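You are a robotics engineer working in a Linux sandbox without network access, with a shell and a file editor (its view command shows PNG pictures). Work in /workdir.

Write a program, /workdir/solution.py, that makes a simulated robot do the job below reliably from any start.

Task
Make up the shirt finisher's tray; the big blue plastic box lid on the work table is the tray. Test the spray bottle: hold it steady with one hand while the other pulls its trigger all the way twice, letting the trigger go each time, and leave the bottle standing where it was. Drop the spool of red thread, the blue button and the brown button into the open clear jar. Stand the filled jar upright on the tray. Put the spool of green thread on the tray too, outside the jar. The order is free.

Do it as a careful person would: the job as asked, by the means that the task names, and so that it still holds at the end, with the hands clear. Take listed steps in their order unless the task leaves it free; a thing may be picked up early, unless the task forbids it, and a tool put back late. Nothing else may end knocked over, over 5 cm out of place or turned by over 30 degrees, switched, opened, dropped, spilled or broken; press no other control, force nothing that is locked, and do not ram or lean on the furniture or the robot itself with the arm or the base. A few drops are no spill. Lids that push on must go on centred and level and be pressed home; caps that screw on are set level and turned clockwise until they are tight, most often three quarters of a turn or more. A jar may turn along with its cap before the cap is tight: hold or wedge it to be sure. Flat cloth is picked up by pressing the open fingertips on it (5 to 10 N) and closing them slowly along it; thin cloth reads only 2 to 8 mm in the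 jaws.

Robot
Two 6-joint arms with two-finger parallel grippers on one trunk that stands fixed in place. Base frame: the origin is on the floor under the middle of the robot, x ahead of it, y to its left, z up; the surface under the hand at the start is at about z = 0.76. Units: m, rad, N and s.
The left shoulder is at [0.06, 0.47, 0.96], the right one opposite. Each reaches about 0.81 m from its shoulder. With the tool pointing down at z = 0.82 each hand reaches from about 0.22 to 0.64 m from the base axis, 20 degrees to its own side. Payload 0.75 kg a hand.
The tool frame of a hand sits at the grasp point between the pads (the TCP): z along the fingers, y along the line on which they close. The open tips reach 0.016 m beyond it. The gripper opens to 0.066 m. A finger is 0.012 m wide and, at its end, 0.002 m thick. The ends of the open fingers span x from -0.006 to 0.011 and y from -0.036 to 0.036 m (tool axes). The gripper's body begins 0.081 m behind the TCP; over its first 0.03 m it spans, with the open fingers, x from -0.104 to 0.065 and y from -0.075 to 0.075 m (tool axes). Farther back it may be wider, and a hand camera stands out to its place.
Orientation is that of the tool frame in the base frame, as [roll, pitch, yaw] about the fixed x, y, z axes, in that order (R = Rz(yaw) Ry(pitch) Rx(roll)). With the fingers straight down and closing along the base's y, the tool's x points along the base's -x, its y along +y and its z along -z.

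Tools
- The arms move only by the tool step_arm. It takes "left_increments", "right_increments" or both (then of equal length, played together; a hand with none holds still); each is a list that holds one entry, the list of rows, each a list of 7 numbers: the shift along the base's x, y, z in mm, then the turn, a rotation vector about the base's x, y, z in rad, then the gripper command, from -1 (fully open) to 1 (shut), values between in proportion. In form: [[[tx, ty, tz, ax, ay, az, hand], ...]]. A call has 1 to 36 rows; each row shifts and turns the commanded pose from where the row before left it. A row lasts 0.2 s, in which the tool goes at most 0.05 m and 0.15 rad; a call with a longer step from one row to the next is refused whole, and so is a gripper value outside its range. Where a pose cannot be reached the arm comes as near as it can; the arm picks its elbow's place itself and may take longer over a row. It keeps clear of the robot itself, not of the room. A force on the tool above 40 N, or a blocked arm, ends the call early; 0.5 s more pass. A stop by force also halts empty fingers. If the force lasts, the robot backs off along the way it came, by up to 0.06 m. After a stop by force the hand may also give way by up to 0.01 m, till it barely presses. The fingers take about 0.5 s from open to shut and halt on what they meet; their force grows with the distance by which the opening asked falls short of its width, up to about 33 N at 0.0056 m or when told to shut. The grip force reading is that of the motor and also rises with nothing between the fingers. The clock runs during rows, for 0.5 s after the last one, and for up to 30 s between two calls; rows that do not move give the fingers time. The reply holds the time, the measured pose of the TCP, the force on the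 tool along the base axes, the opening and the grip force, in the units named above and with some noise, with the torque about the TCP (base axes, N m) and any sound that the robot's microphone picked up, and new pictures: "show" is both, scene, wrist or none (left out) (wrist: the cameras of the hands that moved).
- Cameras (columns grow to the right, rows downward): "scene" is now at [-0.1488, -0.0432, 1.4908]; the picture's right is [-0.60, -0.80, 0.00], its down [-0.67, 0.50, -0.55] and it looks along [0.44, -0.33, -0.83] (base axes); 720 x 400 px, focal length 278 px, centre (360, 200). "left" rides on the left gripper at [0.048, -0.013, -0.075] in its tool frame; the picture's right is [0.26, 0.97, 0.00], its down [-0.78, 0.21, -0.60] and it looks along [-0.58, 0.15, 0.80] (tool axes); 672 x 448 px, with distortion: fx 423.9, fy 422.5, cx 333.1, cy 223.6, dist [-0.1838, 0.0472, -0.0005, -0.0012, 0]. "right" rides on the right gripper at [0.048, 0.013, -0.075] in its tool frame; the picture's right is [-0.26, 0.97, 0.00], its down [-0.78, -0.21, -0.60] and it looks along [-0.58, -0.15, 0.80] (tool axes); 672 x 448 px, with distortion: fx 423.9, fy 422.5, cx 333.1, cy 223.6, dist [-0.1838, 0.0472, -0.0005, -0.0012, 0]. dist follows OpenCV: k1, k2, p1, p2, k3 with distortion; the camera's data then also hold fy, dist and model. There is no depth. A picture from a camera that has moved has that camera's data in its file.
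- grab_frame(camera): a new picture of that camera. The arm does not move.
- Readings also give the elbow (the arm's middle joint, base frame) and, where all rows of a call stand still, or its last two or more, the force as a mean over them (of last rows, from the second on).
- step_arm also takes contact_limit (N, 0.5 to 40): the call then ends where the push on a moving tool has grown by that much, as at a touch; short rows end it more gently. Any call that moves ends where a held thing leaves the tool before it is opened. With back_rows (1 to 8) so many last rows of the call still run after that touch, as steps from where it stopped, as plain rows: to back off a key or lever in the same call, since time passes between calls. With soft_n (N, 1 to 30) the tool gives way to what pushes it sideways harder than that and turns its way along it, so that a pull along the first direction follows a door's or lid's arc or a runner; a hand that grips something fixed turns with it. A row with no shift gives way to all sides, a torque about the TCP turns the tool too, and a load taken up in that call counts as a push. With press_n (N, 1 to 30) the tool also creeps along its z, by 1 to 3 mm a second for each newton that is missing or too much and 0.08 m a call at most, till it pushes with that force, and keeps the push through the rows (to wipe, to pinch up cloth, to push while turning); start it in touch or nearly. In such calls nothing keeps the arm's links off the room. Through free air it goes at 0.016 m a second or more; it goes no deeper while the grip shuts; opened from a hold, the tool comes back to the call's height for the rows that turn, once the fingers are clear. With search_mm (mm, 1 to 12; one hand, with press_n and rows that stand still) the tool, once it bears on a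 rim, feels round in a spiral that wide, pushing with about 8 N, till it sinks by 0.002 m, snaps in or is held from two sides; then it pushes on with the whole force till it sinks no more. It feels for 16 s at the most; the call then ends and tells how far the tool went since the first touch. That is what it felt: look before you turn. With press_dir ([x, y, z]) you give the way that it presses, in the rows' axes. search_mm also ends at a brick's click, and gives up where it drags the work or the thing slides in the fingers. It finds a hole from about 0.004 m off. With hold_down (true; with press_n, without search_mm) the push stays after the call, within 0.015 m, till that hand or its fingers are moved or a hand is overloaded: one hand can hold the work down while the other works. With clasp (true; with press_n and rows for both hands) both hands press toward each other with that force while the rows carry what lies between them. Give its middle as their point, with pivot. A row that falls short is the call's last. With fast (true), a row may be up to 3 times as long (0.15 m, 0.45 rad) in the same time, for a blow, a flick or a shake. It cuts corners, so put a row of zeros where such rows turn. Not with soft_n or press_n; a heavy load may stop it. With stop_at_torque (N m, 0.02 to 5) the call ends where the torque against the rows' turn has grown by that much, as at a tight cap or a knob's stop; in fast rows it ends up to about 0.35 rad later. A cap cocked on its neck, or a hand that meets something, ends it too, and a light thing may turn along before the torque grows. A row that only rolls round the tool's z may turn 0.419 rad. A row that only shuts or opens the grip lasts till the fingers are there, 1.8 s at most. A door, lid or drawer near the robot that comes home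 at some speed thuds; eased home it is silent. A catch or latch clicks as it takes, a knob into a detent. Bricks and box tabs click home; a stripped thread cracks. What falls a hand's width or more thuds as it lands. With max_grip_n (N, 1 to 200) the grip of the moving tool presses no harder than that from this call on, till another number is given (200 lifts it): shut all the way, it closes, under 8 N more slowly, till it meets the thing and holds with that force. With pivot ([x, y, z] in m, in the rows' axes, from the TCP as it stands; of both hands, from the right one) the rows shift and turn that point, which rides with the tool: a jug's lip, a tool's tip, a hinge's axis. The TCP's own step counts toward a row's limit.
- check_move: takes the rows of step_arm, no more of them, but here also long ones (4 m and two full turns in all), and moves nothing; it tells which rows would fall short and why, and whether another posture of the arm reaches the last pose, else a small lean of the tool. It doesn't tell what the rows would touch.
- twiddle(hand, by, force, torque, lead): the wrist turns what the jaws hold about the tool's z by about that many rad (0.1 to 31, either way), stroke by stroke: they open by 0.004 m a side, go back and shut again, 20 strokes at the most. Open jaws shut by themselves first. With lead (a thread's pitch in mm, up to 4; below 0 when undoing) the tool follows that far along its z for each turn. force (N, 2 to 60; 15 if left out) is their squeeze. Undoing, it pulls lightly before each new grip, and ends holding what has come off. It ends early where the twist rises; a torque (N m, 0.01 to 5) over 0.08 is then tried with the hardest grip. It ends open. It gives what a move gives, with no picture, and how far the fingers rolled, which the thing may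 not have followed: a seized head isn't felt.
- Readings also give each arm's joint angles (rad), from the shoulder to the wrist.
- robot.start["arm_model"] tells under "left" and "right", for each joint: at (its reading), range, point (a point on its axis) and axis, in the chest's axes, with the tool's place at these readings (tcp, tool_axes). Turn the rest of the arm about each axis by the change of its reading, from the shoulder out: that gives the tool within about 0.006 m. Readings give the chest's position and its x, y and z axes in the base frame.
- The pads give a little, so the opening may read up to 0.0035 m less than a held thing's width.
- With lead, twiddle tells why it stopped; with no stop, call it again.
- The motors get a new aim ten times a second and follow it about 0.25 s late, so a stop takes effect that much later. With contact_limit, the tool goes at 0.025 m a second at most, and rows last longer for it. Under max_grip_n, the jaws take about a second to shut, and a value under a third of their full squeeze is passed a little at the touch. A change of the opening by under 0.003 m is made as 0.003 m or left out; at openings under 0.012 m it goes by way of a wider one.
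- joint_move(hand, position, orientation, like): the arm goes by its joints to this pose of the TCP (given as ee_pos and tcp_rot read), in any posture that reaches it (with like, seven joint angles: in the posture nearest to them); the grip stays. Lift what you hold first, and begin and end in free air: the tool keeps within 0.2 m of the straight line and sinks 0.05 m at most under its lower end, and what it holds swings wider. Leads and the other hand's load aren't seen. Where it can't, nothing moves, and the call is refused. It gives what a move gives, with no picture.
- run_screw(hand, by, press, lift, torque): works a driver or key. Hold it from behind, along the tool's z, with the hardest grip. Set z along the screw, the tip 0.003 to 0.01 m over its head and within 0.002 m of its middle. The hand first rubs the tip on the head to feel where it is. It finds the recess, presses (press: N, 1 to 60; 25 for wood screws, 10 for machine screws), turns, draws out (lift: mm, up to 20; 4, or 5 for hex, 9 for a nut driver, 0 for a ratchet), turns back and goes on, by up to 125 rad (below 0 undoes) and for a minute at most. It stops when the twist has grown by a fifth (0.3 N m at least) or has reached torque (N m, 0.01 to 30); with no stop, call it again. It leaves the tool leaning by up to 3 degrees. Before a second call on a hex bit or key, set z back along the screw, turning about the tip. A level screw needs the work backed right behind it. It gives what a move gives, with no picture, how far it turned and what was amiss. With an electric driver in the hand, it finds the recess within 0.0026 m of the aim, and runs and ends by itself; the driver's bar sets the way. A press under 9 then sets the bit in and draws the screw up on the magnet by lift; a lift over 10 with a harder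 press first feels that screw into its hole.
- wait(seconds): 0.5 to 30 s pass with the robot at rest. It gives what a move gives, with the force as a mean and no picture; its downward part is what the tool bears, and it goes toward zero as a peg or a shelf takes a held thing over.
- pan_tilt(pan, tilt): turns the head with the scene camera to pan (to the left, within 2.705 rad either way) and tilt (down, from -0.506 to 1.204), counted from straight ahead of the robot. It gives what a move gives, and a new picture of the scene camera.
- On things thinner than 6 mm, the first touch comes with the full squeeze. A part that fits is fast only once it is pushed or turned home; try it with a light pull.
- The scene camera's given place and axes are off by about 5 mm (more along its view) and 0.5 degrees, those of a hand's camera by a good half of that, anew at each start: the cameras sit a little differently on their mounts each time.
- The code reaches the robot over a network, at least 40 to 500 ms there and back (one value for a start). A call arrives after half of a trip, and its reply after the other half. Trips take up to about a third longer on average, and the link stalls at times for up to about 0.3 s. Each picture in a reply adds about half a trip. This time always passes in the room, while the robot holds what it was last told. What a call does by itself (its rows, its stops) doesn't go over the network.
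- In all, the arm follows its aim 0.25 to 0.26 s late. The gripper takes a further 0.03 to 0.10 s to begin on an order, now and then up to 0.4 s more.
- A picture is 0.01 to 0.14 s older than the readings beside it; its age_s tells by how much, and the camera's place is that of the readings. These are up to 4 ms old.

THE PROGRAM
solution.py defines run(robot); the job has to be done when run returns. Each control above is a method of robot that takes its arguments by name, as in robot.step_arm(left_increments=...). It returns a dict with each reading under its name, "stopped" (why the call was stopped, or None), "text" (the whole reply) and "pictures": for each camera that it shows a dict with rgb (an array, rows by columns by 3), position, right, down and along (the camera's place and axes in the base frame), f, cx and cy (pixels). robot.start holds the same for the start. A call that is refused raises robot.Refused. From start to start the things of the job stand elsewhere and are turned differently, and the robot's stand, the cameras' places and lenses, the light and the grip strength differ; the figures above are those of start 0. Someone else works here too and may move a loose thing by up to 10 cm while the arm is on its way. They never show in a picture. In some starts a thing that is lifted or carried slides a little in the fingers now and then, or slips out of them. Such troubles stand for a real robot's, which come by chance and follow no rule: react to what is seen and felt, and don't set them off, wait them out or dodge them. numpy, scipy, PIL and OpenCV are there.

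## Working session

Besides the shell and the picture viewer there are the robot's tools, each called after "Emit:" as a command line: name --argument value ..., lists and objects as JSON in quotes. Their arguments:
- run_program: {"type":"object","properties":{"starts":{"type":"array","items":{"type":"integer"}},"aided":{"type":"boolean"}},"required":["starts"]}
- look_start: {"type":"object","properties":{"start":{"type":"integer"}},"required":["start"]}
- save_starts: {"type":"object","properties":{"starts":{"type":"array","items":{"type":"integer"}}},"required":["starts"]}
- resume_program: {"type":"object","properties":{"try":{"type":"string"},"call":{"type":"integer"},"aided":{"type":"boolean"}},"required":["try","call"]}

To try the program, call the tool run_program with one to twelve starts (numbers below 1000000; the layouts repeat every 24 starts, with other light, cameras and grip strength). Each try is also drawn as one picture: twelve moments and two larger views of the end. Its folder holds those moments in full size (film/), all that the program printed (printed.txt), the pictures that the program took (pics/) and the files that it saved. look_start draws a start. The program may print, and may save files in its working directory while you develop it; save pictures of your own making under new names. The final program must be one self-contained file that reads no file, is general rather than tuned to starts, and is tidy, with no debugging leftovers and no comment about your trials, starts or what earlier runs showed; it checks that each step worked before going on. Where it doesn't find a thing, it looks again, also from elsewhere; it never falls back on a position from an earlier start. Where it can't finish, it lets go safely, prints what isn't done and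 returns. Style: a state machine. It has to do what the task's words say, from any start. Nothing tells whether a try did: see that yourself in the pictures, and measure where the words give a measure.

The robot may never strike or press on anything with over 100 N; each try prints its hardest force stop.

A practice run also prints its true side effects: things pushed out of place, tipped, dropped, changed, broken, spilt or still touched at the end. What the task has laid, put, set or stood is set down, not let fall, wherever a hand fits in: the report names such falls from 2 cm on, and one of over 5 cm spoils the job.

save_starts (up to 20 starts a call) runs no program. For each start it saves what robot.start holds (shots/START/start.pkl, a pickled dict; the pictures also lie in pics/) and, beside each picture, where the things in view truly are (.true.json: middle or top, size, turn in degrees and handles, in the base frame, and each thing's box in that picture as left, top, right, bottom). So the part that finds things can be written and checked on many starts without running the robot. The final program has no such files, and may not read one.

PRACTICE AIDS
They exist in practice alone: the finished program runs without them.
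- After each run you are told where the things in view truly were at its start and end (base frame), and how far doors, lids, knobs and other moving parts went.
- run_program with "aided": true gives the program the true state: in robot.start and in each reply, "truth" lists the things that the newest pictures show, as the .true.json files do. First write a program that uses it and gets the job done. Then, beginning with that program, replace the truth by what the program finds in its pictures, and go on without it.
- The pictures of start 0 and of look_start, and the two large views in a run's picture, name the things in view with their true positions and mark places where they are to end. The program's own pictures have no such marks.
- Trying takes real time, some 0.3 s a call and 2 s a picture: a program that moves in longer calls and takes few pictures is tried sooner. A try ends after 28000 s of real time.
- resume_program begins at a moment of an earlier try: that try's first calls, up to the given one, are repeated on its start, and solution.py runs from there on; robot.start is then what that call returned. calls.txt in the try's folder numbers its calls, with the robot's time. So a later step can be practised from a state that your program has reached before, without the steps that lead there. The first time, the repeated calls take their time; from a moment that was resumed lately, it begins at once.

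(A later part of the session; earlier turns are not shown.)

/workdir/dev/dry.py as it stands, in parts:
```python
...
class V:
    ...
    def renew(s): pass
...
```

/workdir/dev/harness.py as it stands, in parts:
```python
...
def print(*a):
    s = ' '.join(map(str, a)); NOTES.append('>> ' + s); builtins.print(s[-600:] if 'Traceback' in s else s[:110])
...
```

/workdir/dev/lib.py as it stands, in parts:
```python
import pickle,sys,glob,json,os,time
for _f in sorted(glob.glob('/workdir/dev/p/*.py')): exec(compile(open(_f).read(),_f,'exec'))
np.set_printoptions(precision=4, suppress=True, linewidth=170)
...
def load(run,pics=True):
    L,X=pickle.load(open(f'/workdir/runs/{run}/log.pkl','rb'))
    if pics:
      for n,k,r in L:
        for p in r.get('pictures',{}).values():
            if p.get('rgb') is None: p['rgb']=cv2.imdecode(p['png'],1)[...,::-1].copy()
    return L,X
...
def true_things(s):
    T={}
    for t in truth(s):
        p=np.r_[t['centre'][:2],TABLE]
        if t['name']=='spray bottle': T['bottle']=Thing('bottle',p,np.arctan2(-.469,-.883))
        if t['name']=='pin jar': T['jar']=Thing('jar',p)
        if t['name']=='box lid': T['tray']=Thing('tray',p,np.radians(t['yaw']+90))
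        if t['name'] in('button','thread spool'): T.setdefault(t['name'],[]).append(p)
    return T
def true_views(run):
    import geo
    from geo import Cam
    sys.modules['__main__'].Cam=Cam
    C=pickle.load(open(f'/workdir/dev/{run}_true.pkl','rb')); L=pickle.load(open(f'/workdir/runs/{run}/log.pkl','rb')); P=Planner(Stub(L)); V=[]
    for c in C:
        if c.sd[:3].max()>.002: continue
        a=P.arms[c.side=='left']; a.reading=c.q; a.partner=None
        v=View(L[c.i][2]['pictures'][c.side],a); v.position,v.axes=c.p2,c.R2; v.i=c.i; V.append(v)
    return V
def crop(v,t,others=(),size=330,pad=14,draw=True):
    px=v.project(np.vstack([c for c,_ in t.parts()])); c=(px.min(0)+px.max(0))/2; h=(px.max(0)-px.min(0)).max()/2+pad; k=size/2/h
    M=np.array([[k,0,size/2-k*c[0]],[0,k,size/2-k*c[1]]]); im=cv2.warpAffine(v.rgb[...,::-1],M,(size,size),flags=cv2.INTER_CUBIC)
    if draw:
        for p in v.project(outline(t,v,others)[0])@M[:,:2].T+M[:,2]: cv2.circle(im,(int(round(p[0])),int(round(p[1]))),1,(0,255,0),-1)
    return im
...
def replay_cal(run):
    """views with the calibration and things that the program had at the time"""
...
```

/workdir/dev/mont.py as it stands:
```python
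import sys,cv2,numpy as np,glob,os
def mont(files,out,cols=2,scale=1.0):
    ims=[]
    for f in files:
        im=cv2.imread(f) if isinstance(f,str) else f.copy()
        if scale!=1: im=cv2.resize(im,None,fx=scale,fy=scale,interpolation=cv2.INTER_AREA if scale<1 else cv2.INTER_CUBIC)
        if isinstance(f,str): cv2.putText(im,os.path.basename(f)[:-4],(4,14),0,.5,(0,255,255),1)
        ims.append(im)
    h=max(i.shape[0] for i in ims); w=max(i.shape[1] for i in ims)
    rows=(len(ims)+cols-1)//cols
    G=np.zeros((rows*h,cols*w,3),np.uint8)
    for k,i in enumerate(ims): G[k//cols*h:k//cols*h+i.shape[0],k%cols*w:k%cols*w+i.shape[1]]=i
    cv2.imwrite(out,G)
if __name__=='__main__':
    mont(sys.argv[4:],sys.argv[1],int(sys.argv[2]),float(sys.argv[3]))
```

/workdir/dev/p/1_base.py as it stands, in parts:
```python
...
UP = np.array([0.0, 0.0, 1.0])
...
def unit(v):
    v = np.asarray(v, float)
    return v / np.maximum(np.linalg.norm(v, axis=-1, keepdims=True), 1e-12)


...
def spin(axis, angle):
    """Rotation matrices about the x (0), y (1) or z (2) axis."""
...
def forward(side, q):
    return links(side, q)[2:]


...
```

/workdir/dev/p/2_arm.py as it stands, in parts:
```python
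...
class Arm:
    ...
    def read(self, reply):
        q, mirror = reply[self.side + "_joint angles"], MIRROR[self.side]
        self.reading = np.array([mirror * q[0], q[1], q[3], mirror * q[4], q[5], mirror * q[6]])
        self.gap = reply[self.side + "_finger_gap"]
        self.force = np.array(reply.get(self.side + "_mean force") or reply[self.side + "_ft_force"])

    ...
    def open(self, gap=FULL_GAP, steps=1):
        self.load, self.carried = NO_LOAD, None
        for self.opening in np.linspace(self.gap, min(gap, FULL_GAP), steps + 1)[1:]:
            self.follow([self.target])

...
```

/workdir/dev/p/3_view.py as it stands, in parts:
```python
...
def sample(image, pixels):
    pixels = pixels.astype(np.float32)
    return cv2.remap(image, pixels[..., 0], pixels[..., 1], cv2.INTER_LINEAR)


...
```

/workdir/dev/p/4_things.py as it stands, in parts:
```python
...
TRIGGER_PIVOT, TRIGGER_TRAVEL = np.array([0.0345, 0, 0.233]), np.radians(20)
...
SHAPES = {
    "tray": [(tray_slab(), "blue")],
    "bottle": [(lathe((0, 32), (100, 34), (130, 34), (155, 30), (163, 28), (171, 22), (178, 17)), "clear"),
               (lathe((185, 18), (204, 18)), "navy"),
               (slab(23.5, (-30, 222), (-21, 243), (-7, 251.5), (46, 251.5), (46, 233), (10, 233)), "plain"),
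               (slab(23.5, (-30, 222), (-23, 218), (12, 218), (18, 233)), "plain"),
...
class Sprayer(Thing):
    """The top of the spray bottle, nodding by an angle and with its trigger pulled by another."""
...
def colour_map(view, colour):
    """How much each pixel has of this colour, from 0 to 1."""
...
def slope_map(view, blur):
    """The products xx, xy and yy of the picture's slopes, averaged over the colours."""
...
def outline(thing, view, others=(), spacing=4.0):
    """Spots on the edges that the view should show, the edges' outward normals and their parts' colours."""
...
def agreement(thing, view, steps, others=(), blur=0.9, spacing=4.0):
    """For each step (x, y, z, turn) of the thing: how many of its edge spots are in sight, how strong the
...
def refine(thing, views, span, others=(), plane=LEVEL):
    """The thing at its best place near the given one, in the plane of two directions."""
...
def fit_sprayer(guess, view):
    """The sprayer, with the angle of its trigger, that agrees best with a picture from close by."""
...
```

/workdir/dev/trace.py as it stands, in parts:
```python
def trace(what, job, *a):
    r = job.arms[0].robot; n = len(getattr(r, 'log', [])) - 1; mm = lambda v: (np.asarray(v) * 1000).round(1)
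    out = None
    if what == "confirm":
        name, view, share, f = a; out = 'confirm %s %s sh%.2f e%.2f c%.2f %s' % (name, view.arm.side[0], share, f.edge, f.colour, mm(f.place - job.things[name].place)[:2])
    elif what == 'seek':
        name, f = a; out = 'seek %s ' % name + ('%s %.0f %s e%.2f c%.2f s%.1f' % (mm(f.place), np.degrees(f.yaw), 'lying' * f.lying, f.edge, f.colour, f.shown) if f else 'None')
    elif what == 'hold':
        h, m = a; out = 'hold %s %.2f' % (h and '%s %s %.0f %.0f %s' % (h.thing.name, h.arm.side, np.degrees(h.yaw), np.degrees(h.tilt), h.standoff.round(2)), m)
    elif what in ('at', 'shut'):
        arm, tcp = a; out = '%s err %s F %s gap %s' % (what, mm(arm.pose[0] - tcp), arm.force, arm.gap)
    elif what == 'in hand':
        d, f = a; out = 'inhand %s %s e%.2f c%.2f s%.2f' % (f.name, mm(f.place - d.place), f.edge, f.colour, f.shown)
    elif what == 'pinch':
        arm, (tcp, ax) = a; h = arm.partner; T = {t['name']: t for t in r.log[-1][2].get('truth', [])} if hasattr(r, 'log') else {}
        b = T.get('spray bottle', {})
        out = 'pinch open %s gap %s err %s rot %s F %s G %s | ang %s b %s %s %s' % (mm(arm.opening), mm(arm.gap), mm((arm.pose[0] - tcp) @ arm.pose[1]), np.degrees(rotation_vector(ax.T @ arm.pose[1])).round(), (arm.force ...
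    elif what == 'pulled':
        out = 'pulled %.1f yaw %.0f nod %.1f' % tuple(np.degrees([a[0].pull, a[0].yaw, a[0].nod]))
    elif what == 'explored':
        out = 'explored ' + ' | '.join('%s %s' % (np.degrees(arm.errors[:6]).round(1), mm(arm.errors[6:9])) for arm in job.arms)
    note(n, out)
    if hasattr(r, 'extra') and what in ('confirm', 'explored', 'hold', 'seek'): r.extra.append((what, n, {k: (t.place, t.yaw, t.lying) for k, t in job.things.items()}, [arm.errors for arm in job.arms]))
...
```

```bash
cd /workdir/dev; cat > mk_pull.py <<'E'
import sys; sys.path.insert(0,'/workdir/dev')
from lib import *
D=[]
runs=[os.path.basename(os.path.dirname(f)) for f in sorted(glob.glob('/workdir/runs/01[3-9]_*/log.pkl'))+sorted(glob.glob('/workdir/runs/02*_*/log.pkl'))]
for run in runs:
  try:
    P,V,L,X,things_at=replay_cal(run)
  except Exception as e:
    print(run,'skip',repr(e)[:60]); continue
  for i,v in V.items():
        T={t['name']:t for t in L[i][2].get('truth',[])}
        if v.arm.side=='right' and 0.042<v.gap<0.058 and 'spray trigger' in T and T['spray trigger']['now']>3:
            b=things_at(i)['bottle']; v.other_arm=None; v.renew()
            axes=forward('right',v.reading+v.arm.errors[:6])[1]
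            D.append(dict(run=run,i=i,rgb=v.rgb,free=v.free,position=v.position,axes=v.axes,tool=axes,place=b.place,yaw=b.yaw,true=T['spray trigger']['now'],tb=T['spray bottle'],gap=v.gap))
            print(run,i,T['spray trigger']['now'],v.gap,T['spray bottle'].get('tilt'))
pickle.dump(D,open('pullset.pkl','wb'))
E
time python3 mk_pull.py
```

```text
013_start2 267 19.3 0.051 1
013_start4 130 15.1 0.0524 1
013_start4 196 15.3 0.0524 1
013_start4 248 16.4 0.0521 1
014_start0 85 20.0 0.0511 0
014_start0 107 20.0 0.0499 0
014_start0 130 20.0 0.0515 0
014_start0 154 20.0 0.0497 0
014_start0 176 16.0 0.0515 1
014_start0 201 20.0 0.0488 1
014_start2 82 20.0 0.05 2
014_start2 114 19.8 0.049 3
014_start2 149 20.0 0.0492 2
014_start4 82 20.0 0.0509 1
014_start4 106 19.7 0.0498 0
014_start4 132 20.0 0.0517 0
014_start4 155 19.9 0.0486 0
015_start11 333 20.0 0.0508 1
015_start11 364 20.0 0.0506 3
015_start12 259 20.0 0.0507 0
015_start12 281 20.0 0.0496 0
015_start5 372 20.0 0.0505 1
015_start5 399 20.0 0.0505 1
015_start6 334 20.0 0.0504 0
015_start6 362 20.0 0.0502 0
015_start9 316 20.0 0.0503 1
015_start9 343 20.0 0.0486 1
016_start10 266 20.0 0.0504 2
016_start10 289 20.0 0.0495 3
016_start10 348 20.0 0.0499 1
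016_start13 252 20.0 0.0512 0
016_start13 279 20.0 0.0512 1
016_start14 254 20.0 0.0509 1
016_start14 279 20.0 0.0507 1
016_start15 263 19.1 0.0512 3
016_start15 297 20.0 0.0509 3
016_start15 355 20.0 0.0506 5
016_start15 419 20.0 0.0486 0
016_start16 251 20.0 0.0504 1
016_start16 276 20.0 0.05 1
016_start17 251 20.0 0.0502 0
016_start17 282 20.0 0.0481 2
016_start19 278 20.0 0.051 0
016_start19 304 20.0 0.0493 0
016_start8 286 20.0 0.0505 0
016_start8 311 20.0 0.0498 1
real	0m19.302s
user	0m25.365s
sys	0m0.958s
```

```bash
cd /workdir/dev; cat > t35.py <<'E'
import sys; sys.path.insert(0,'/workdir/dev')
from lib import *
class FV:
    def __init__(s,d): s.rgb,s.free,s.position,s.axes=d['rgb'],d['free'],d['position'],d['axes']; s.maps={}
    def project(s,p): return project(p,s.position,s.axes)
D=pickle.load(open('pullset.pkl','rb'))
if len(sys.argv)>1 and sys.argv[1].endswith('.py'): exec(open(sys.argv[1]).read())
def one(d):
    v=FV(d); t=time.process_time()
    g=refine(Sprayer(d['place'],d['yaw'],0.32),[v],0.008,plane=np.array([UP,unit(d['tool'][:,1]*[1,1,0])]))
    s=fit_sprayer(g,v); t=time.process_time()-t
    seen,edges,due,col,_=agreement(s,v,np.zeros((1,4)),(),1.5,6.0)[:,0]
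    im=crop(v,s,size=400); cv2.putText(im,'%s %d %.1f/%.1f'%(d['run'],d['i'],d['true'],np.degrees(s.pull)),(4,14),0,0.5,(0,0,255),1)
    return '%s %d true %.1f seen %.1f d %+.1f  e%.2f c%.2f  %s nod %.1f yaw %.0f/%.0f %.1fs'%(d['run'][2:],d['i'],d['true'],np.degrees(s.pull),np.degrees(s.pull)-d['true'],edges/(seen+10),col/(due+5),(1000*(s.place-d['place'])@d['tool']).round(),np.degrees(s.nod),np.degrees(s.yaw)%360,d['tb']['yaw']%360+28,t),im,np.degrees(s.pull)-d['true']
if __name__=='__main__':
    import multiprocessing as mp
    cv2.setNumThreads(1)
    with mp.get_context('fork').Pool(2) as p: R=p.map(one,D)
    for k,r in enumerate(R): print(k,r[0])
    e=np.array([r[2] for r in R]); print('mean %.2f sd %.2f min %.1f max %.1f'%(e.mean(),e.std(),e.min(),e.max()))
    pickle.dump([r[1] for r in R],open('pullims.pkl','wb'))
E
OMP_NUM_THREADS=1 python3 t35.py; cat mont.py
```

```text
0 3_start2 267 true 19.3 seen 20.2 d +0.9  e1.04 c0.51  [1. 4. 1.] nod -1.6 yaw 212/212 1.0s
1 3_start4 130 true 15.1 seen 13.8 d -1.3  e1.15 c0.80  [ 1. -3.  2.] nod -0.2 yaw 211/209 0.9s
2 3_start4 196 true 15.3 seen 14.1 d -1.2  e1.10 c0.79  [-0. -3.  5.] nod -0.3 yaw 212/211 0.9s
3 3_start4 248 true 16.4 seen 19.6 d +3.2  e0.98 c0.50  [ 1. -1.  4.] nod -0.6 yaw 211/213 0.9s
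4 4_start0 85 true 20.0 seen 21.4 d +1.4  e1.37 c0.47  [2. 1. 2.] nod -0.7 yaw 206/208 0.9s
5 4_start0 107 true 20.0 seen 21.0 d +1.0  e1.15 c0.53  [2. 0. 3.] nod -0.2 yaw 208/209 0.9s
6 4_start0 130 true 20.0 seen 19.4 d -0.6  e0.99 c0.46  [ 7. -1. -0.] nod 0.2 yaw 206/210 0.9s
7 4_start0 154 true 20.0 seen 21.5 d +1.5  e1.32 c0.42  [2. 1. 2.] nod -0.9 yaw 208/210 0.9s
8 4_start0 176 true 16.0 seen 16.7 d +0.7  e1.39 c0.37  [0. 3. 0.] nod -0.1 yaw 211/214 0.9s
9 4_start0 201 true 20.0 seen 20.8 d +0.8  e1.36 c0.43  [2. 4. 0.] nod 0.3 yaw 216/218 0.9s
10 4_start2 82 true 20.0 seen 21.1 d +1.1  e1.10 c0.40  [-1.  6. -2.] nod 0.8 yaw 210/210 1.0s
11 4_start2 114 true 19.8 seen 21.9 d +2.1  e1.14 c0.53  [-2.  2. -2.] nod 0.5 yaw 213/215 0.9s
12 4_start2 149 true 20.0 seen 21.2 d +1.2  e0.89 c0.37  [-2.  2. -0.] nod 0.1 yaw 219/221 0.9s
13 4_start4 82 true 20.0 seen 21.5 d +1.5  e1.06 c0.46  [1. 4. 0.] nod 0.5 yaw 209/210 0.9s
14 4_start4 106 true 19.7 seen 20.5 d +0.8  e1.00 c0.61  [1. 1. 0.] nod -0.5 yaw 210/212 0.9s
15 4_start4 132 true 20.0 seen 22.4 d +2.4  e1.21 c0.40  [2. 0. 0.] nod 0.8 yaw 215/215 1.0s
16 4_start4 155 true 19.9 seen 20.6 d +0.7  e0.93 c0.58  [1. 1. 1.] nod -0.2 yaw 216/216 0.9s
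17 5_start11 333 true 20.0 seen 18.5 d -1.5  e0.94 c0.71  [-2. -1. -3.] nod 1.6 yaw 223/229 0.9s
18 5_start11 364 true 20.0 seen 20.7 d +0.7  e1.15 c0.63  [-1.  2. -1.] nod 2.7 yaw 230/230 0.9s
19 5_start12 259 true 20.0 seen 21.2 d +1.2  e1.23 c0.32  [ 2. -2.  1.] nod -0.1 yaw 208/209 0.9s
20 5_start12 281 true 20.0 seen 21.1 d +1.1  e1.25 c0.32  [ 2. -3. -0.] nod -0.3 yaw 213/215 0.9s
21 5_start5 372 true 20.0 seen 21.4 d +1.4  e1.17 c0.37  [1. 0. 0.] nod -0.2 yaw 205/206 0.9s
22 5_start5 399 true 20.0 seen 21.9 d +1.9  e1.31 c0.30  [ 1. -0. -0.] nod -0.5 yaw 204/206 0.9s
23 5_start6 334 true 20.0 seen 21.9 d +1.9  e1.39 c0.25  [-1. -2. -1.] nod -1.2 yaw 191/193 1.0s
24 5_start6 362 true 20.0 seen 21.4 d +1.4  e1.35 c0.24  [-1. -2. -1.] nod -0.3 yaw 193/194 0.9s
25 5_start9 316 true 20.0 seen 21.6 d +1.6  e1.24 c0.36  [ 1. -1. -0.] nod 0.2 yaw 199/201 0.9s
26 5_start9 343 true 20.0 seen 20.9 d +0.9  e1.08 c0.36  [ 1. -1. -1.] nod 0.2 yaw 206/208 0.9s
27 6_start10 266 true 20.0 seen 21.0 d +1.0  e1.15 c0.43  [ 1. -4. -0.] nod 1.2 yaw 209/209 1.0s
28 6_start10 289 true 20.0 seen 22.9 d +2.9  e0.98 c0.43  [ 0. -7. -0.] nod 0.1 yaw 208/212 0.9s
29 6_start10 348 true 20.0 seen 20.5 d +0.5  e1.19 c0.38  [ 1. -5. -2.] nod -0.5 yaw 224/222 0.9s
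30 6_start13 252 true 20.0 seen 21.6 d +1.6  e1.39 c0.22  [ 0. -3.  0.] nod -0.6 yaw 207/207 0.9s
31 6_start13 279 true 20.0 seen 21.7 d +1.7  e1.33 c0.22  [ 1. -4.  1.] nod -1.0 yaw 208/208 0.9s
32 6_start14 254 true 20.0 seen 21.6 d +1.6  e1.29 c0.43  [ 2.  1. -1.] nod 0.3 yaw 207/208 0.9s
33 6_start14 279 true 20.0 seen 21.7 d +1.7  e1.21 c0.44  [ 2. -1.  0.] nod -0.1 yaw 208/208 0.9s
34 6_start15 263 true 19.1 seen 17.9 d -1.2  e0.86 c0.24  [-8. -6.  1.] nod 2.0 yaw 211/212 0.9s
35 6_start15 297 true 20.0 seen 18.4 d -1.6  e0.94 c0.25  [-3. -9.  1.] nod -0.1 yaw 212/212 0.9s
36 6_start15 355 true 20.0 seen 19.5 d -0.5  e1.23 c0.28  [-5. -5.  1.] nod -2.1 yaw 216/216 0.9s
37 6_start15 419 true 20.0 seen 20.2 d +0.2  e0.90 c0.32  [-2. -0. -5.] nod 0.3 yaw 220/217 0.9s
38 6_start16 251 true 20.0 seen 21.5 d +1.5  e1.28 c0.42  [ 1.  3. -3.] nod 0.4 yaw 209/209 0.9s
39 6_start16 276 true 20.0 seen 21.5 d +1.5  e1.25 c0.41  [ 2.  2. -2.] nod -0.3 yaw 210/211 1.0s
40 6_start17 251 true 20.0 seen 21.8 d +1.8  e1.16 c0.38  [-1. -1. -2.] nod -1.8 yaw 210/210 0.9s
41 6_start17 282 true 20.0 seen 22.2 d +2.2  e1.24 c0.37  [ 0. -2. -1.] nod 0.3 yaw 216/219 0.9s
42 6_start19 278 true 20.0 seen 20.9 d +0.9  e1.25 c0.63  [-1.  0.  1.] nod -0.8 yaw 212/209 1.0s
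43 6_start19 304 true 20.0 seen 21.2 d +1.2  e1.31 c0.46  [-2. -3. -2.] nod 0.3 yaw 217/217 1.0s
44 6_start8 286 true 20.0 seen 22.2 d +2.2  e1.40 c0.27  [ 1. -4. -1.] nod -0.8 yaw 205/208 0.9s
45 6_start8 311 true 20.0 seen 21.0 d +1.0  e1.30 c0.29  [ 1. -4. -0.] nod -1.5 yaw 211/213 0.9s
mean 1.02 sd 1.09 min -1.6 max 3.2
import sys,cv2,numpy as np,glob,os
def mont(files,out,cols=2,scale=1.0):
    ims=[]
    for f in files:
        im=cv2.imread(f) if isinstance(f,str) else f.copy()
        if scale!=1: im=cv2.resize(im,None,fx=scale,fy=scale,interpolation=cv2.INTER_AREA if scale<1 else cv2.INTER_CUBIC)
        if isinstance(f,str): cv2.putText(im,os.path.basename(f)[:-4],(4,14),0,.5,(0,255,255),1)
        ims.append(im)
    h=max(i.shape[0] for i in ims); w=max(i.shape[1] for i in ims)
    rows=(len(ims)+cols-1)//cols
    G=np.zeros((rows*h,cols*w,3),np.uint8)
    for k,i in enumerate(ims): G[k//cols*h:k//cols*h+i.shape[0],k%cols*w:k%cols*w+i.shape[1]]=i
    cv2.imwrite(out,G)
if __name__=='__main__':
    mont(sys.argv[4:],sys.argv[1],int(sys.argv[2]),float(sys.argv[3]))
```

```bash
cd /workdir/dev; cat > sh35.py <<'E'
import sys,pickle; from mont import mont
I=pickle.load(open('pullims.pkl','rb')); mont([I[int(k)] for k in sys.argv[1:]],'m.png',4)
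E
python3 sh35.py 3 6 17 34 35 37 30 8
```

```text
(no output)
```

View /workdir/dev/m.png

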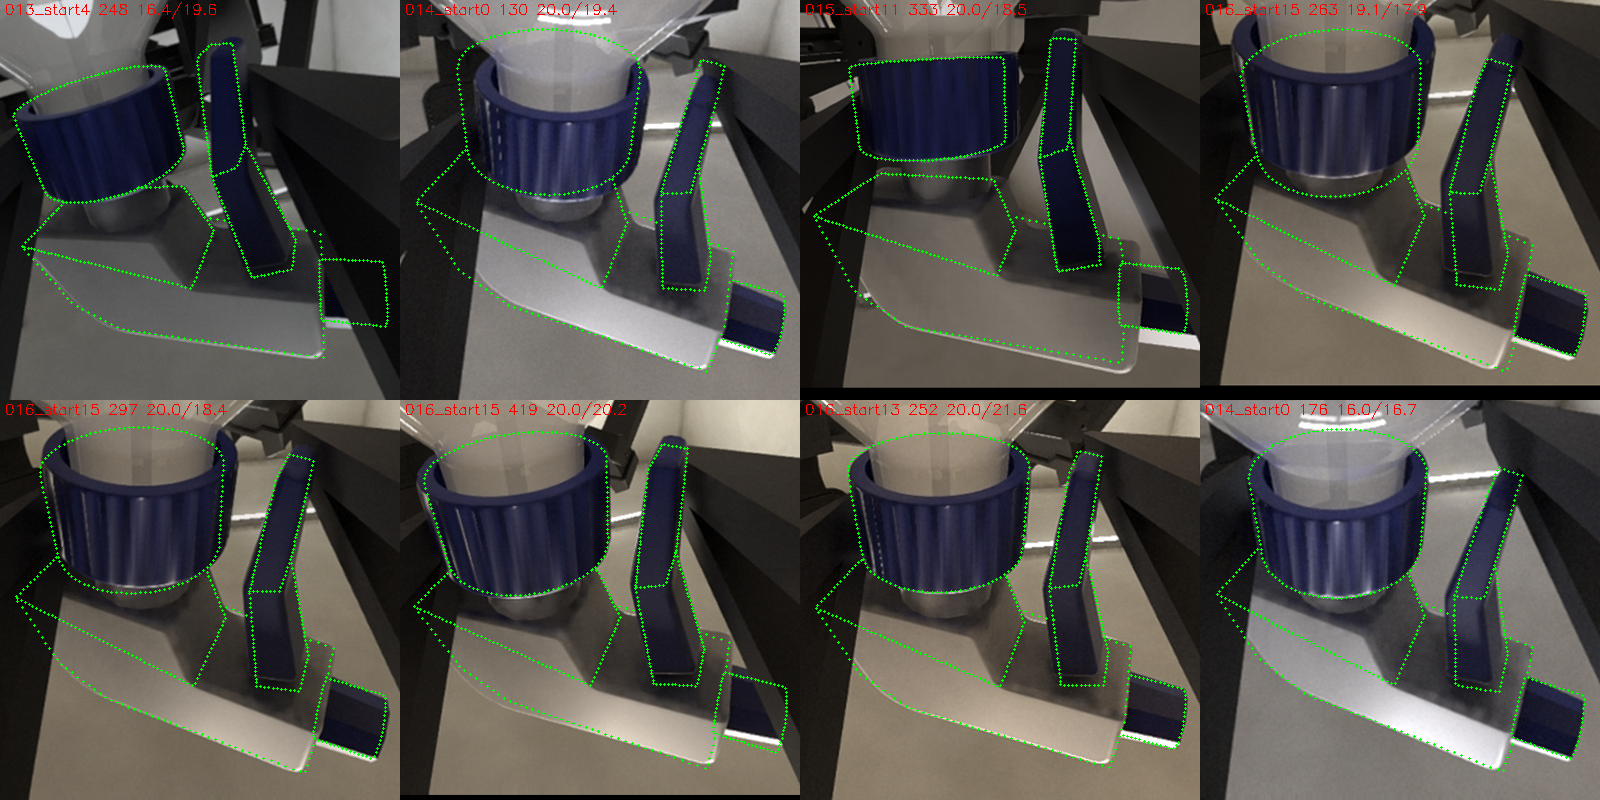

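```bash
cd /workdir/dev; cat > f1.py <<'E'
class Sprayer(Thing):
    def __init__(self, place, yaw, pull=0.0, nod=0.0, lean=0.0):
        super().__init__("sprayer", place, yaw)
        self.pull, self.nod, self.lean = pull, nod, lean
    def moved(self, shift=(0, 0, 0), turn=0.0):
        return Sprayer(self.place + shift, self.yaw + turn, self.pull, self.nod, self.lean)
    def parts(self):
        axes, angles = spin(2, self.yaw) @ spin(0, self.lean), self.nod + self.pull * np.array([0, 0, 0, 0, 1, 1])
        pivot = self.place + spin(2, self.yaw) @ TRIGGER_PIVOT
        return [(pivot + (corners - TRIGGER_PIVOT) @ spin(1, angle).T @ axes.T, colour)
                for (corners, colour), angle in zip(SHAPES["sprayer"], angles)]

def fit_sprayer(guess, view):
    sight = unit(guess.place + 0.21 * UP - view.position)
    frame = np.array([unit(np.cross(UP, sight)), unit(np.cross(sight, np.cross(UP, sight))), 2.5 * sight])
    def sprayer(x):
        return Sprayer(guess.place + 0.0015 * x[:3] @ frame, guess.yaw + 0.06 * x[3], guess.pull + 0.04 * x[6], 0.025 * x[4], 0.04 * x[5])

    def misfit(x, blur):
        seen, edges, due, coloured, _ = agreement(sprayer(x), view, np.zeros((1, 4)), (), blur, 6.0)[:, 0]
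        return 0.002 * x[:6] @ x[:6] - edges / (seen + 10) - coloured / (due + 5)

    fits = []
    for depth in (-1.5, 0, 1.5):
        x = np.array([0, 0, depth, 0, 0, 0, 0.])
        for blur in (4.0, 2.5, 1.5):
            x = min((np.r_[x[:6], pull] for pull in np.arange(-5, 2.1, 0.25)), key=lambda trial: misfit(trial, blur))
            simplex = np.vstack([x, x + np.eye(7) * blur / 3])
            r = minimize(misfit, x, (blur,), "Nelder-Mead", options={"initial_simplex": simplex, "maxfev": 300})
            x = r.x
        fits.append((r.fun, x))
    return sprayer(min(fits, key=lambda f: f[0])[1])
E
OMP_NUM_THREADS=1 python3 t35.py f1.py | cut -c1-100
```

```text
0 3_start2 267 true 19.3 seen 17.1 d -2.2  e1.04 c0.65  [-3.  3.  6.] nod 2.7 yaw 213/212 3.4s
1 3_start4 130 true 15.1 seen 14.0 d -1.1  e1.17 c0.79  [ 1. -3.  2.] nod -0.4 yaw 211/209 3.5s
2 3_start4 196 true 15.3 seen 14.3 d -1.0  e1.09 c0.79  [-0. -3.  5.] nod -0.2 yaw 212/211 3.4s
3 3_start4 248 true 16.4 seen 16.5 d +0.1  e1.00 c0.56  [ 0. -2.  4.] nod -0.9 yaw 213/213 3.4s
4 4_start0 85 true 20.0 seen 21.3 d +1.3  e1.38 c0.50  [2. 1. 2.] nod -0.6 yaw 205/208 3.1s
5 4_start0 107 true 20.0 seen 21.4 d +1.4  e1.25 c0.50  [ 2. -0.  2.] nod -0.7 yaw 208/209 3.0s
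6 4_start0 130 true 20.0 seen 20.4 d +0.4  e1.15 c0.44  [ 8. -1. -1.] nod -1.1 yaw 207/210 3.4s
7 4_start0 154 true 20.0 seen 21.5 d +1.5  e1.38 c0.43  [2. 1. 2.] nod -0.4 yaw 208/210 3.5s
8 4_start0 176 true 16.0 seen 17.1 d +1.1  e1.41 c0.34  [-0.  3.  0.] nod -0.4 yaw 211/214 3.2s
9 4_start0 201 true 20.0 seen 21.0 d +1.0  e1.38 c0.43  [2. 3. 0.] nod 0.2 yaw 216/218 3.4s
10 4_start2 82 true 20.0 seen 21.7 d +1.7  e1.05 c0.43  [-1.  5. -2.] nod -0.3 yaw 208/210 3.3s
11 4_start2 114 true 19.8 seen 22.1 d +2.3  e1.17 c0.50  [-2.  2. -2.] nod 0.0 yaw 213/215 3.2s
12 4_start2 149 true 20.0 seen 22.4 d +2.4  e1.01 c0.37  [-1.  2. -2.] nod -0.9 yaw 218/221 3.4s
13 4_start4 82 true 20.0 seen 21.3 d +1.3  e1.07 c0.46  [1. 4. 0.] nod 0.6 yaw 210/210 3.3s
14 4_start4 106 true 19.7 seen 20.6 d +0.9  e1.05 c0.56  [1. 2. 0.] nod -0.7 yaw 212/212 3.2s
15 4_start4 132 true 20.0 seen 22.8 d +2.8  e1.08 c0.54  [ 2. -1. -1.] nod -1.0 yaw 208/215 3.2s
16 4_start4 155 true 19.9 seen 21.2 d +1.3  e0.96 c0.54  [ 1.  2. -0.] nod -0.5 yaw 217/216 3.1s
17 5_start11 333 true 20.0 seen 20.5 d +0.5  e1.02 c0.71  [-3. -0. -3.] nod 0.3 yaw 225/229 3.0s
18 5_start11 364 true 20.0 seen 20.3 d +0.3  e1.19 c0.64  [-1.  2. -1.] nod 2.9 yaw 230/230 3.3s
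19 5_start12 259 true 20.0 seen 21.3 d +1.3  e1.24 c0.31  [ 2. -2.  1.] nod -0.1 yaw 208/209 3.2s
20 5_start12 281 true 20.0 seen 21.0 d +1.0  e1.25 c0.32  [ 2. -3. -0.] nod -0.3 yaw 214/215 3.0s
21 5_start5 372 true 20.0 seen 21.8 d +1.8  e1.27 c0.39  [ 1.  0. -1.] nod -0.4 yaw 204/206 3.3s
22 5_start5 399 true 20.0 seen 22.0 d +2.0  e1.31 c0.35  [ 1. -0. -1.] nod -0.3 yaw 204/206 3.3s
23 5_start6 334 true 20.0 seen 21.7 d +1.7  e1.41 c0.29  [-0. -1. -1.] nod -1.0 yaw 190/193 3.1s
24 5_start6 362 true 20.0 seen 21.7 d +1.7  e1.39 c0.24  [-1. -2. -1.] nod -0.5 yaw 192/194 3.2s
25 5_start9 316 true 20.0 seen 21.8 d +1.8  e1.24 c0.36  [ 1. -1. -0.] nod 0.2 yaw 199/201 3.0s
26 5_start9 343 true 20.0 seen 22.6 d +2.6  e1.14 c0.31  [ 2. -2. -3.] nod -1.4 yaw 205/208 3.1s
27 6_start10 266 true 20.0 seen 21.3 d +1.3  e1.15 c0.44  [ 2. -4. -2.] nod 1.9 yaw 208/209 3.1s
28 6_start10 289 true 20.0 seen 21.4 d +1.4  e1.10 c0.40  [ 2. -5. -2.] nod 2.0 yaw 211/212 3.1s
29 6_start10 348 true 20.0 seen 20.6 d +0.6  e1.23 c0.41  [ 1. -5. -3.] nod -0.3 yaw 223/222 3.0s
30 6_start13 252 true 20.0 seen 21.7 d +1.7  e1.41 c0.25  [ 0. -3. -0.] nod -0.7 yaw 206/207 3.2s
31 6_start13 279 true 20.0 seen 21.5 d +1.5  e1.33 c0.26  [ 0. -5.  1.] nod -0.7 yaw 206/208 3.1s
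32 6_start14 254 true 20.0 seen 21.3 d +1.3  e1.31 c0.45  [ 2.  1. -1.] nod 0.6 yaw 206/208 3.2s
33 6_start14 279 true 20.0 seen 21.9 d +1.9  e1.25 c0.42  [ 2. -0. -1.] nod 0.4 yaw 206/208 3.0s
34 6_start15 263 true 19.1 seen 19.1 d -0.0  e0.90 c0.26  [-5. -6. -2.] nod -0.1 yaw 210/212 3.0s
35 6_start15 297 true 20.0 seen 21.5 d +1.5  e1.37 c0.28  [-1. -9. -1.] nod -3.6 yaw 210/212 2.9s
36 6_start15 355 true 20.0 seen 21.2 d +1.2  e1.53 c0.22  [-2. -6. -1.] nod -4.3 yaw 215/216 3.1s
37 6_start15 419 true 20.0 seen 16.6 d -3.4  e0.63 c0.42  [-4. -3.  5.] nod 0.1 yaw 212/217 2.9s
38 6_start16 251 true 20.0 seen 21.5 d +1.5  e1.35 c0.43  [ 1.  3. -4.] nod 0.7 yaw 207/209 3.1s
39 6_start16 276 true 20.0 seen 21.6 d +1.6  e1.26 c0.42  [ 2.  2. -2.] nod -0.1 yaw 210/211 3.0s
40 6_start17 251 true 20.0 seen 21.8 d +1.8  e1.36 c0.39  [-0. -1. -3.] nod -0.6 yaw 208/210 3.0s
41 6_start17 282 true 20.0 seen 22.3 d +2.3  e1.30 c0.36  [ 0. -2. -1.] nod -0.1 yaw 216/219 3.1s
42 6_start19 278 true 20.0 seen 21.5 d +1.5  e1.28 c0.60  [-1.  0.  1.] nod -0.7 yaw 212/209 3.0s
43 6_start19 304 true 20.0 seen 20.7 d +0.7  e1.32 c0.56  [-0. -1. -3.] nod -1.1 yaw 221/217 3.4s
44 6_start8 286 true 20.0 seen 22.0 d +2.0  e1.39 c0.34  [ 1. -4. -1.] nod -0.6 yaw 205/208 3.1s
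45 6_start8 311 true 20.0 seen 21.5 d +1.5  e1.35 c0.28  [ 1. -4. -0.] nod -1.7 yaw 210/213 3.0s
mean 1.13 sd 1.15 min -3.4 max 2.8
```

```bash
cd /workdir/dev; cat > f2.py <<'E'
from scipy.optimize import differential_evolution
exec(open('f1.py').read().split('def fit_sprayer')[0])
W=float(os.environ.get('W',1)); OUT=float(os.environ.get('OUT',1))
def fit_sprayer(guess, view):
    def stepped(s, x):
        return Sprayer(s.place + x[:3], s.yaw + x[3], s.pull + x[6], s.nod + x[4], s.lean + x[5])
    def misfit(x):
        x = x.T.reshape(-1, 7)
        pixels = view.project(spots + np.einsum("nk,kij->nij", x, motions))
        free = sample(view.free, pixels)
        xx, xy, yy = np.moveaxis(sample(slope_map(view, blur), pixels), 2, 0)
        across = xx * normals[:, 0] ** 2 + 2 * xy * normals[:, 0] * normals[:, 1] + yy * normals[:, 1] ** 2
        edge = np.sqrt(np.maximum(across, 0)) - np.sqrt(np.maximum(xx + yy - across, 0))
        navy = colour_map(view, "navy")
        col = (sample(navy, pixels - 2 * blur * normals) - OUT * sample(navy, pixels + 2 * blur * normals)) * (colours == "navy")
        return -(free * (np.sign(edge) * np.log1p(np.abs(edge) / 1.5) + W * col)).sum(1) / (free.sum(1) + 10)
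    s = guess
    for blur, span in ((2.5, 1), (1.5, 0.4)):
        spots, normals, colours = outline(s, view, (), 6.0)
        axes = spin(2, s.yaw); arms = spots - s.place - axes @ TRIGGER_PIVOT
        local = arms @ axes
        trig = (colours == "navy") & (local[:, 2] < 0.002) & (local[:, 0] < 0.008) & (np.hypot(local[:, 0] + 0.0345, local[:, 1]) > 0.0205)
        motions = np.array([*(np.broadcast_to(e, spots.shape) for e in np.eye(3)), np.cross(UP, spots - s.place), np.cross(axes[:, 1], arms), np.cross(axes[:, 0], arms), trig[:, None] * np.cross(axes[:, 1], arms)])
        lim = span * np.array([0.007, 0.007, 0.007, 0.2, 0.08, 0.08, 0.15])
        r = differential_evolution(misfit, np.c_[-lim, lim], popsize=20, maxiter=120, tol=0.002, polish=False, vectorized=True, updating="deferred", rng=0, strategy=os.environ.get('ST','randtobest1bin'), recombination=0.9)
        s = stepped(s, r.x)
    return s
E
OMP_NUM_THREADS=1 python3 t35.py f2.py | cut -c1-100
```

```text
0 3_start2 267 true 19.3 seen 20.4 d +1.1  e1.04 c0.48  [-0.  4.  2.] nod -2.3 yaw 213/212 0.6s
1 3_start4 130 true 15.1 seen 15.9 d +0.8  e1.16 c0.75  [ 0. -4.  1.] nod -2.3 yaw 206/209 0.6s
2 3_start4 196 true 15.3 seen 14.7 d -0.6  e1.04 c0.77  [-0. -3.  4.] nod -0.4 yaw 212/211 0.6s
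3 3_start4 248 true 16.4 seen 17.2 d +0.8  e1.00 c0.52  [ 0. -2.  4.] nod -1.7 yaw 213/213 0.6s
4 4_start0 85 true 20.0 seen 21.6 d +1.6  e1.35 c0.46  [2. 1. 2.] nod -0.4 yaw 206/208 0.5s
5 4_start0 107 true 20.0 seen 21.8 d +1.8  e1.28 c0.45  [ 2. -1.  2.] nod -1.2 yaw 207/209 0.6s
6 4_start0 130 true 20.0 seen 21.8 d +1.8  e1.40 c0.48  [ 3. -1.  2.] nod -0.8 yaw 205/210 0.5s
7 4_start0 154 true 20.0 seen 22.2 d +2.2  e1.33 c0.40  [2. 0. 2.] nod -1.5 yaw 207/210 0.6s
8 4_start0 176 true 16.0 seen 17.0 d +1.0  e1.39 c0.41  [1. 3. 0.] nod -1.1 yaw 211/214 0.5s
9 4_start0 201 true 20.0 seen 21.9 d +1.9  e1.30 c0.37  [ 2.  3. -0.] nod -0.4 yaw 214/218 0.6s
10 4_start2 82 true 20.0 seen 20.9 d +0.9  e1.14 c0.37  [-0.  7. -2.] nod 1.5 yaw 211/210 0.7s
11 4_start2 114 true 19.8 seen 22.0 d +2.2  e1.14 c0.48  [-1.  3. -3.] nod 0.4 yaw 213/215 0.7s
12 4_start2 149 true 20.0 seen 20.8 d +0.8  e1.08 c0.35  [-2.  2. -0.] nod -2.2 yaw 224/221 0.7s
13 4_start4 82 true 20.0 seen 21.3 d +1.3  e1.04 c0.46  [1. 4. 1.] nod 0.4 yaw 210/210 0.6s
14 4_start4 106 true 19.7 seen 20.7 d +1.0  e1.06 c0.54  [1. 2. 0.] nod -0.6 yaw 213/212 0.7s
15 4_start4 132 true 20.0 seen 22.6 d +2.6  e1.20 c0.39  [2. 0. 0.] nod 0.6 yaw 214/215 0.7s
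16 4_start4 155 true 19.9 seen 20.9 d +1.0  e0.93 c0.52  [1. 2. 0.] nod 0.0 yaw 218/216 0.9s
17 5_start11 333 true 20.0 seen 21.5 d +1.5  e0.98 c0.57  [-2.  2. -4.] nod 1.7 yaw 229/229 0.7s
18 5_start11 364 true 20.0 seen 23.1 d +3.1  e1.16 c0.59  [-1.  2. -1.] nod 2.8 yaw 230/230 0.5s
19 5_start12 259 true 20.0 seen 21.8 d +1.8  e1.22 c0.29  [ 1. -3.  1.] nod -0.8 yaw 208/209 0.6s
20 5_start12 281 true 20.0 seen 21.2 d +1.2  e1.25 c0.30  [ 2. -3. -0.] nod -0.2 yaw 214/215 0.6s
21 5_start5 372 true 20.0 seen 21.9 d +1.9  e1.21 c0.36  [ 2.  0. -1.] nod -0.7 yaw 204/206 0.6s
22 5_start5 399 true 20.0 seen 21.8 d +1.8  e1.30 c0.27  [ 1. -0. -1.] nod -0.7 yaw 205/206 0.6s
23 5_start6 334 true 20.0 seen 22.1 d +2.1  e1.45 c0.21  [-1. -1. -1.] nod -1.2 yaw 191/193 0.6s
24 5_start6 362 true 20.0 seen 22.0 d +2.0  e1.34 c0.23  [-1. -2. -1.] nod -1.0 yaw 192/194 0.6s
25 5_start9 316 true 20.0 seen 22.0 d +2.0  e1.23 c0.33  [ 1. -1. -0.] nod 0.0 yaw 200/201 0.7s
26 5_start9 343 true 20.0 seen 22.6 d +2.6  e1.18 c0.33  [ 1. -1. -2.] nod -0.7 yaw 205/208 0.7s
27 6_start10 266 true 20.0 seen 23.2 d +3.2  e1.18 c0.35  [ 2. -4. -1.] nod 2.0 yaw 209/209 0.7s
28 6_start10 289 true 20.0 seen 21.1 d +1.1  e1.17 c0.37  [ 3. -5. -2.] nod 1.9 yaw 213/212 0.6s
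29 6_start10 348 true 20.0 seen 21.8 d +1.8  e1.22 c0.39  [ 0. -7. -3.] nod -2.0 yaw 220/222 0.6s
30 6_start13 252 true 20.0 seen 21.6 d +1.6  e1.41 c0.24  [ 0. -3.  0.] nod -0.5 yaw 206/207 0.6s
31 6_start13 279 true 20.0 seen 21.5 d +1.5  e1.32 c0.26  [ 1. -4.  0.] nod -0.6 yaw 205/208 0.5s
32 6_start14 254 true 20.0 seen 21.5 d +1.5  e1.30 c0.44  [ 2.  1. -1.] nod 0.5 yaw 206/208 0.5s
33 6_start14 279 true 20.0 seen 22.1 d +2.1  e1.25 c0.41  [ 2. -1. -0.] nod -0.0 yaw 206/208 0.6s
34 6_start15 263 true 19.1 seen 20.8 d +1.7  e1.38 c0.25  [-0. -6. -4.] nod -3.0 yaw 209/212 0.7s
35 6_start15 297 true 20.0 seen 21.9 d +1.9  e1.36 c0.23  [-1. -9. -1.] nod -3.8 yaw 209/212 0.6s
36 6_start15 355 true 20.0 seen 21.6 d +1.6  e1.54 c0.21  [-2. -6. -2.] nod -4.6 yaw 214/216 0.7s
37 6_start15 419 true 20.0 seen 22.1 d +2.1  e1.18 c0.31  [-0. -1. -8.] nod -0.5 yaw 215/217 0.8s
38 6_start16 251 true 20.0 seen 21.9 d +1.9  e1.34 c0.40  [ 1.  3. -4.] nod 0.5 yaw 208/209 0.6s
39 6_start16 276 true 20.0 seen 21.8 d +1.8  e1.31 c0.39  [ 2.  3. -3.] nod 0.4 yaw 210/211 0.6s
40 6_start17 251 true 20.0 seen 22.0 d +2.0  e1.37 c0.29  [-0. -1. -3.] nod -0.7 yaw 208/210 0.6s
41 6_start17 282 true 20.0 seen 21.6 d +1.6  e1.40 c0.26  [ 1. -1. -1.] nod 1.0 yaw 218/219 0.6s
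42 6_start19 278 true 20.0 seen 21.7 d +1.7  e1.32 c0.49  [-1.  1.  0.] nod -0.6 yaw 213/209 0.9s
43 6_start19 304 true 20.0 seen 20.7 d +0.7  e1.31 c0.55  [-0. -1. -3.] nod -1.2 yaw 221/217 0.8s
44 6_start8 286 true 20.0 seen 22.1 d +2.1  e1.35 c0.27  [ 1. -3. -1.] nod -0.5 yaw 205/208 0.6s
45 6_start8 311 true 20.0 seen 22.2 d +2.2  e1.33 c0.26  [ 1. -4. -1.] nod -2.0 yaw 209/213 0.6s
mean 1.66 sd 0.66 min -0.6 max 3.2
```

```bash
cd /workdir/dev; for e in "W=0" "W=2" "OUT=0" "ST=best1bin"; do echo $e; env $e OMP_NUM_THREADS=1 python3 t35.py f2.py | awk '/^mean/{print} !/^mean/{if ($9<0.6 || $9>2.8) printf "%s:%s ", $1,$9}'; done
```

```text
W=0
1:-0.4 2:-0.7 3:+3.3 11:+3.8 17:+2.9 18:+4.2 27:+3.7 28:+3.4 31:-5.8 35:-1.9 43:+8.9 mean 1.94 sd 1.85 min -5.8 max 8.9
W=2
0:-0.9 2:-0.5 12:+0.4 18:+3.0 27:-0.2 28:+0.1 mean 1.48 sd 0.75 min -0.9 max 3.0
OUT=0
1:-0.4 2:-0.7 31:-3.7 42:+0.1 43:+0.4 mean 1.38 sd 0.99 min -3.7 max 2.6
ST=best1bin
2:-0.7 18:+2.9 27:+3.4 42:-0.2 43:+0.5 mean 1.63 sd 0.74 min -0.7 max 3.4
```

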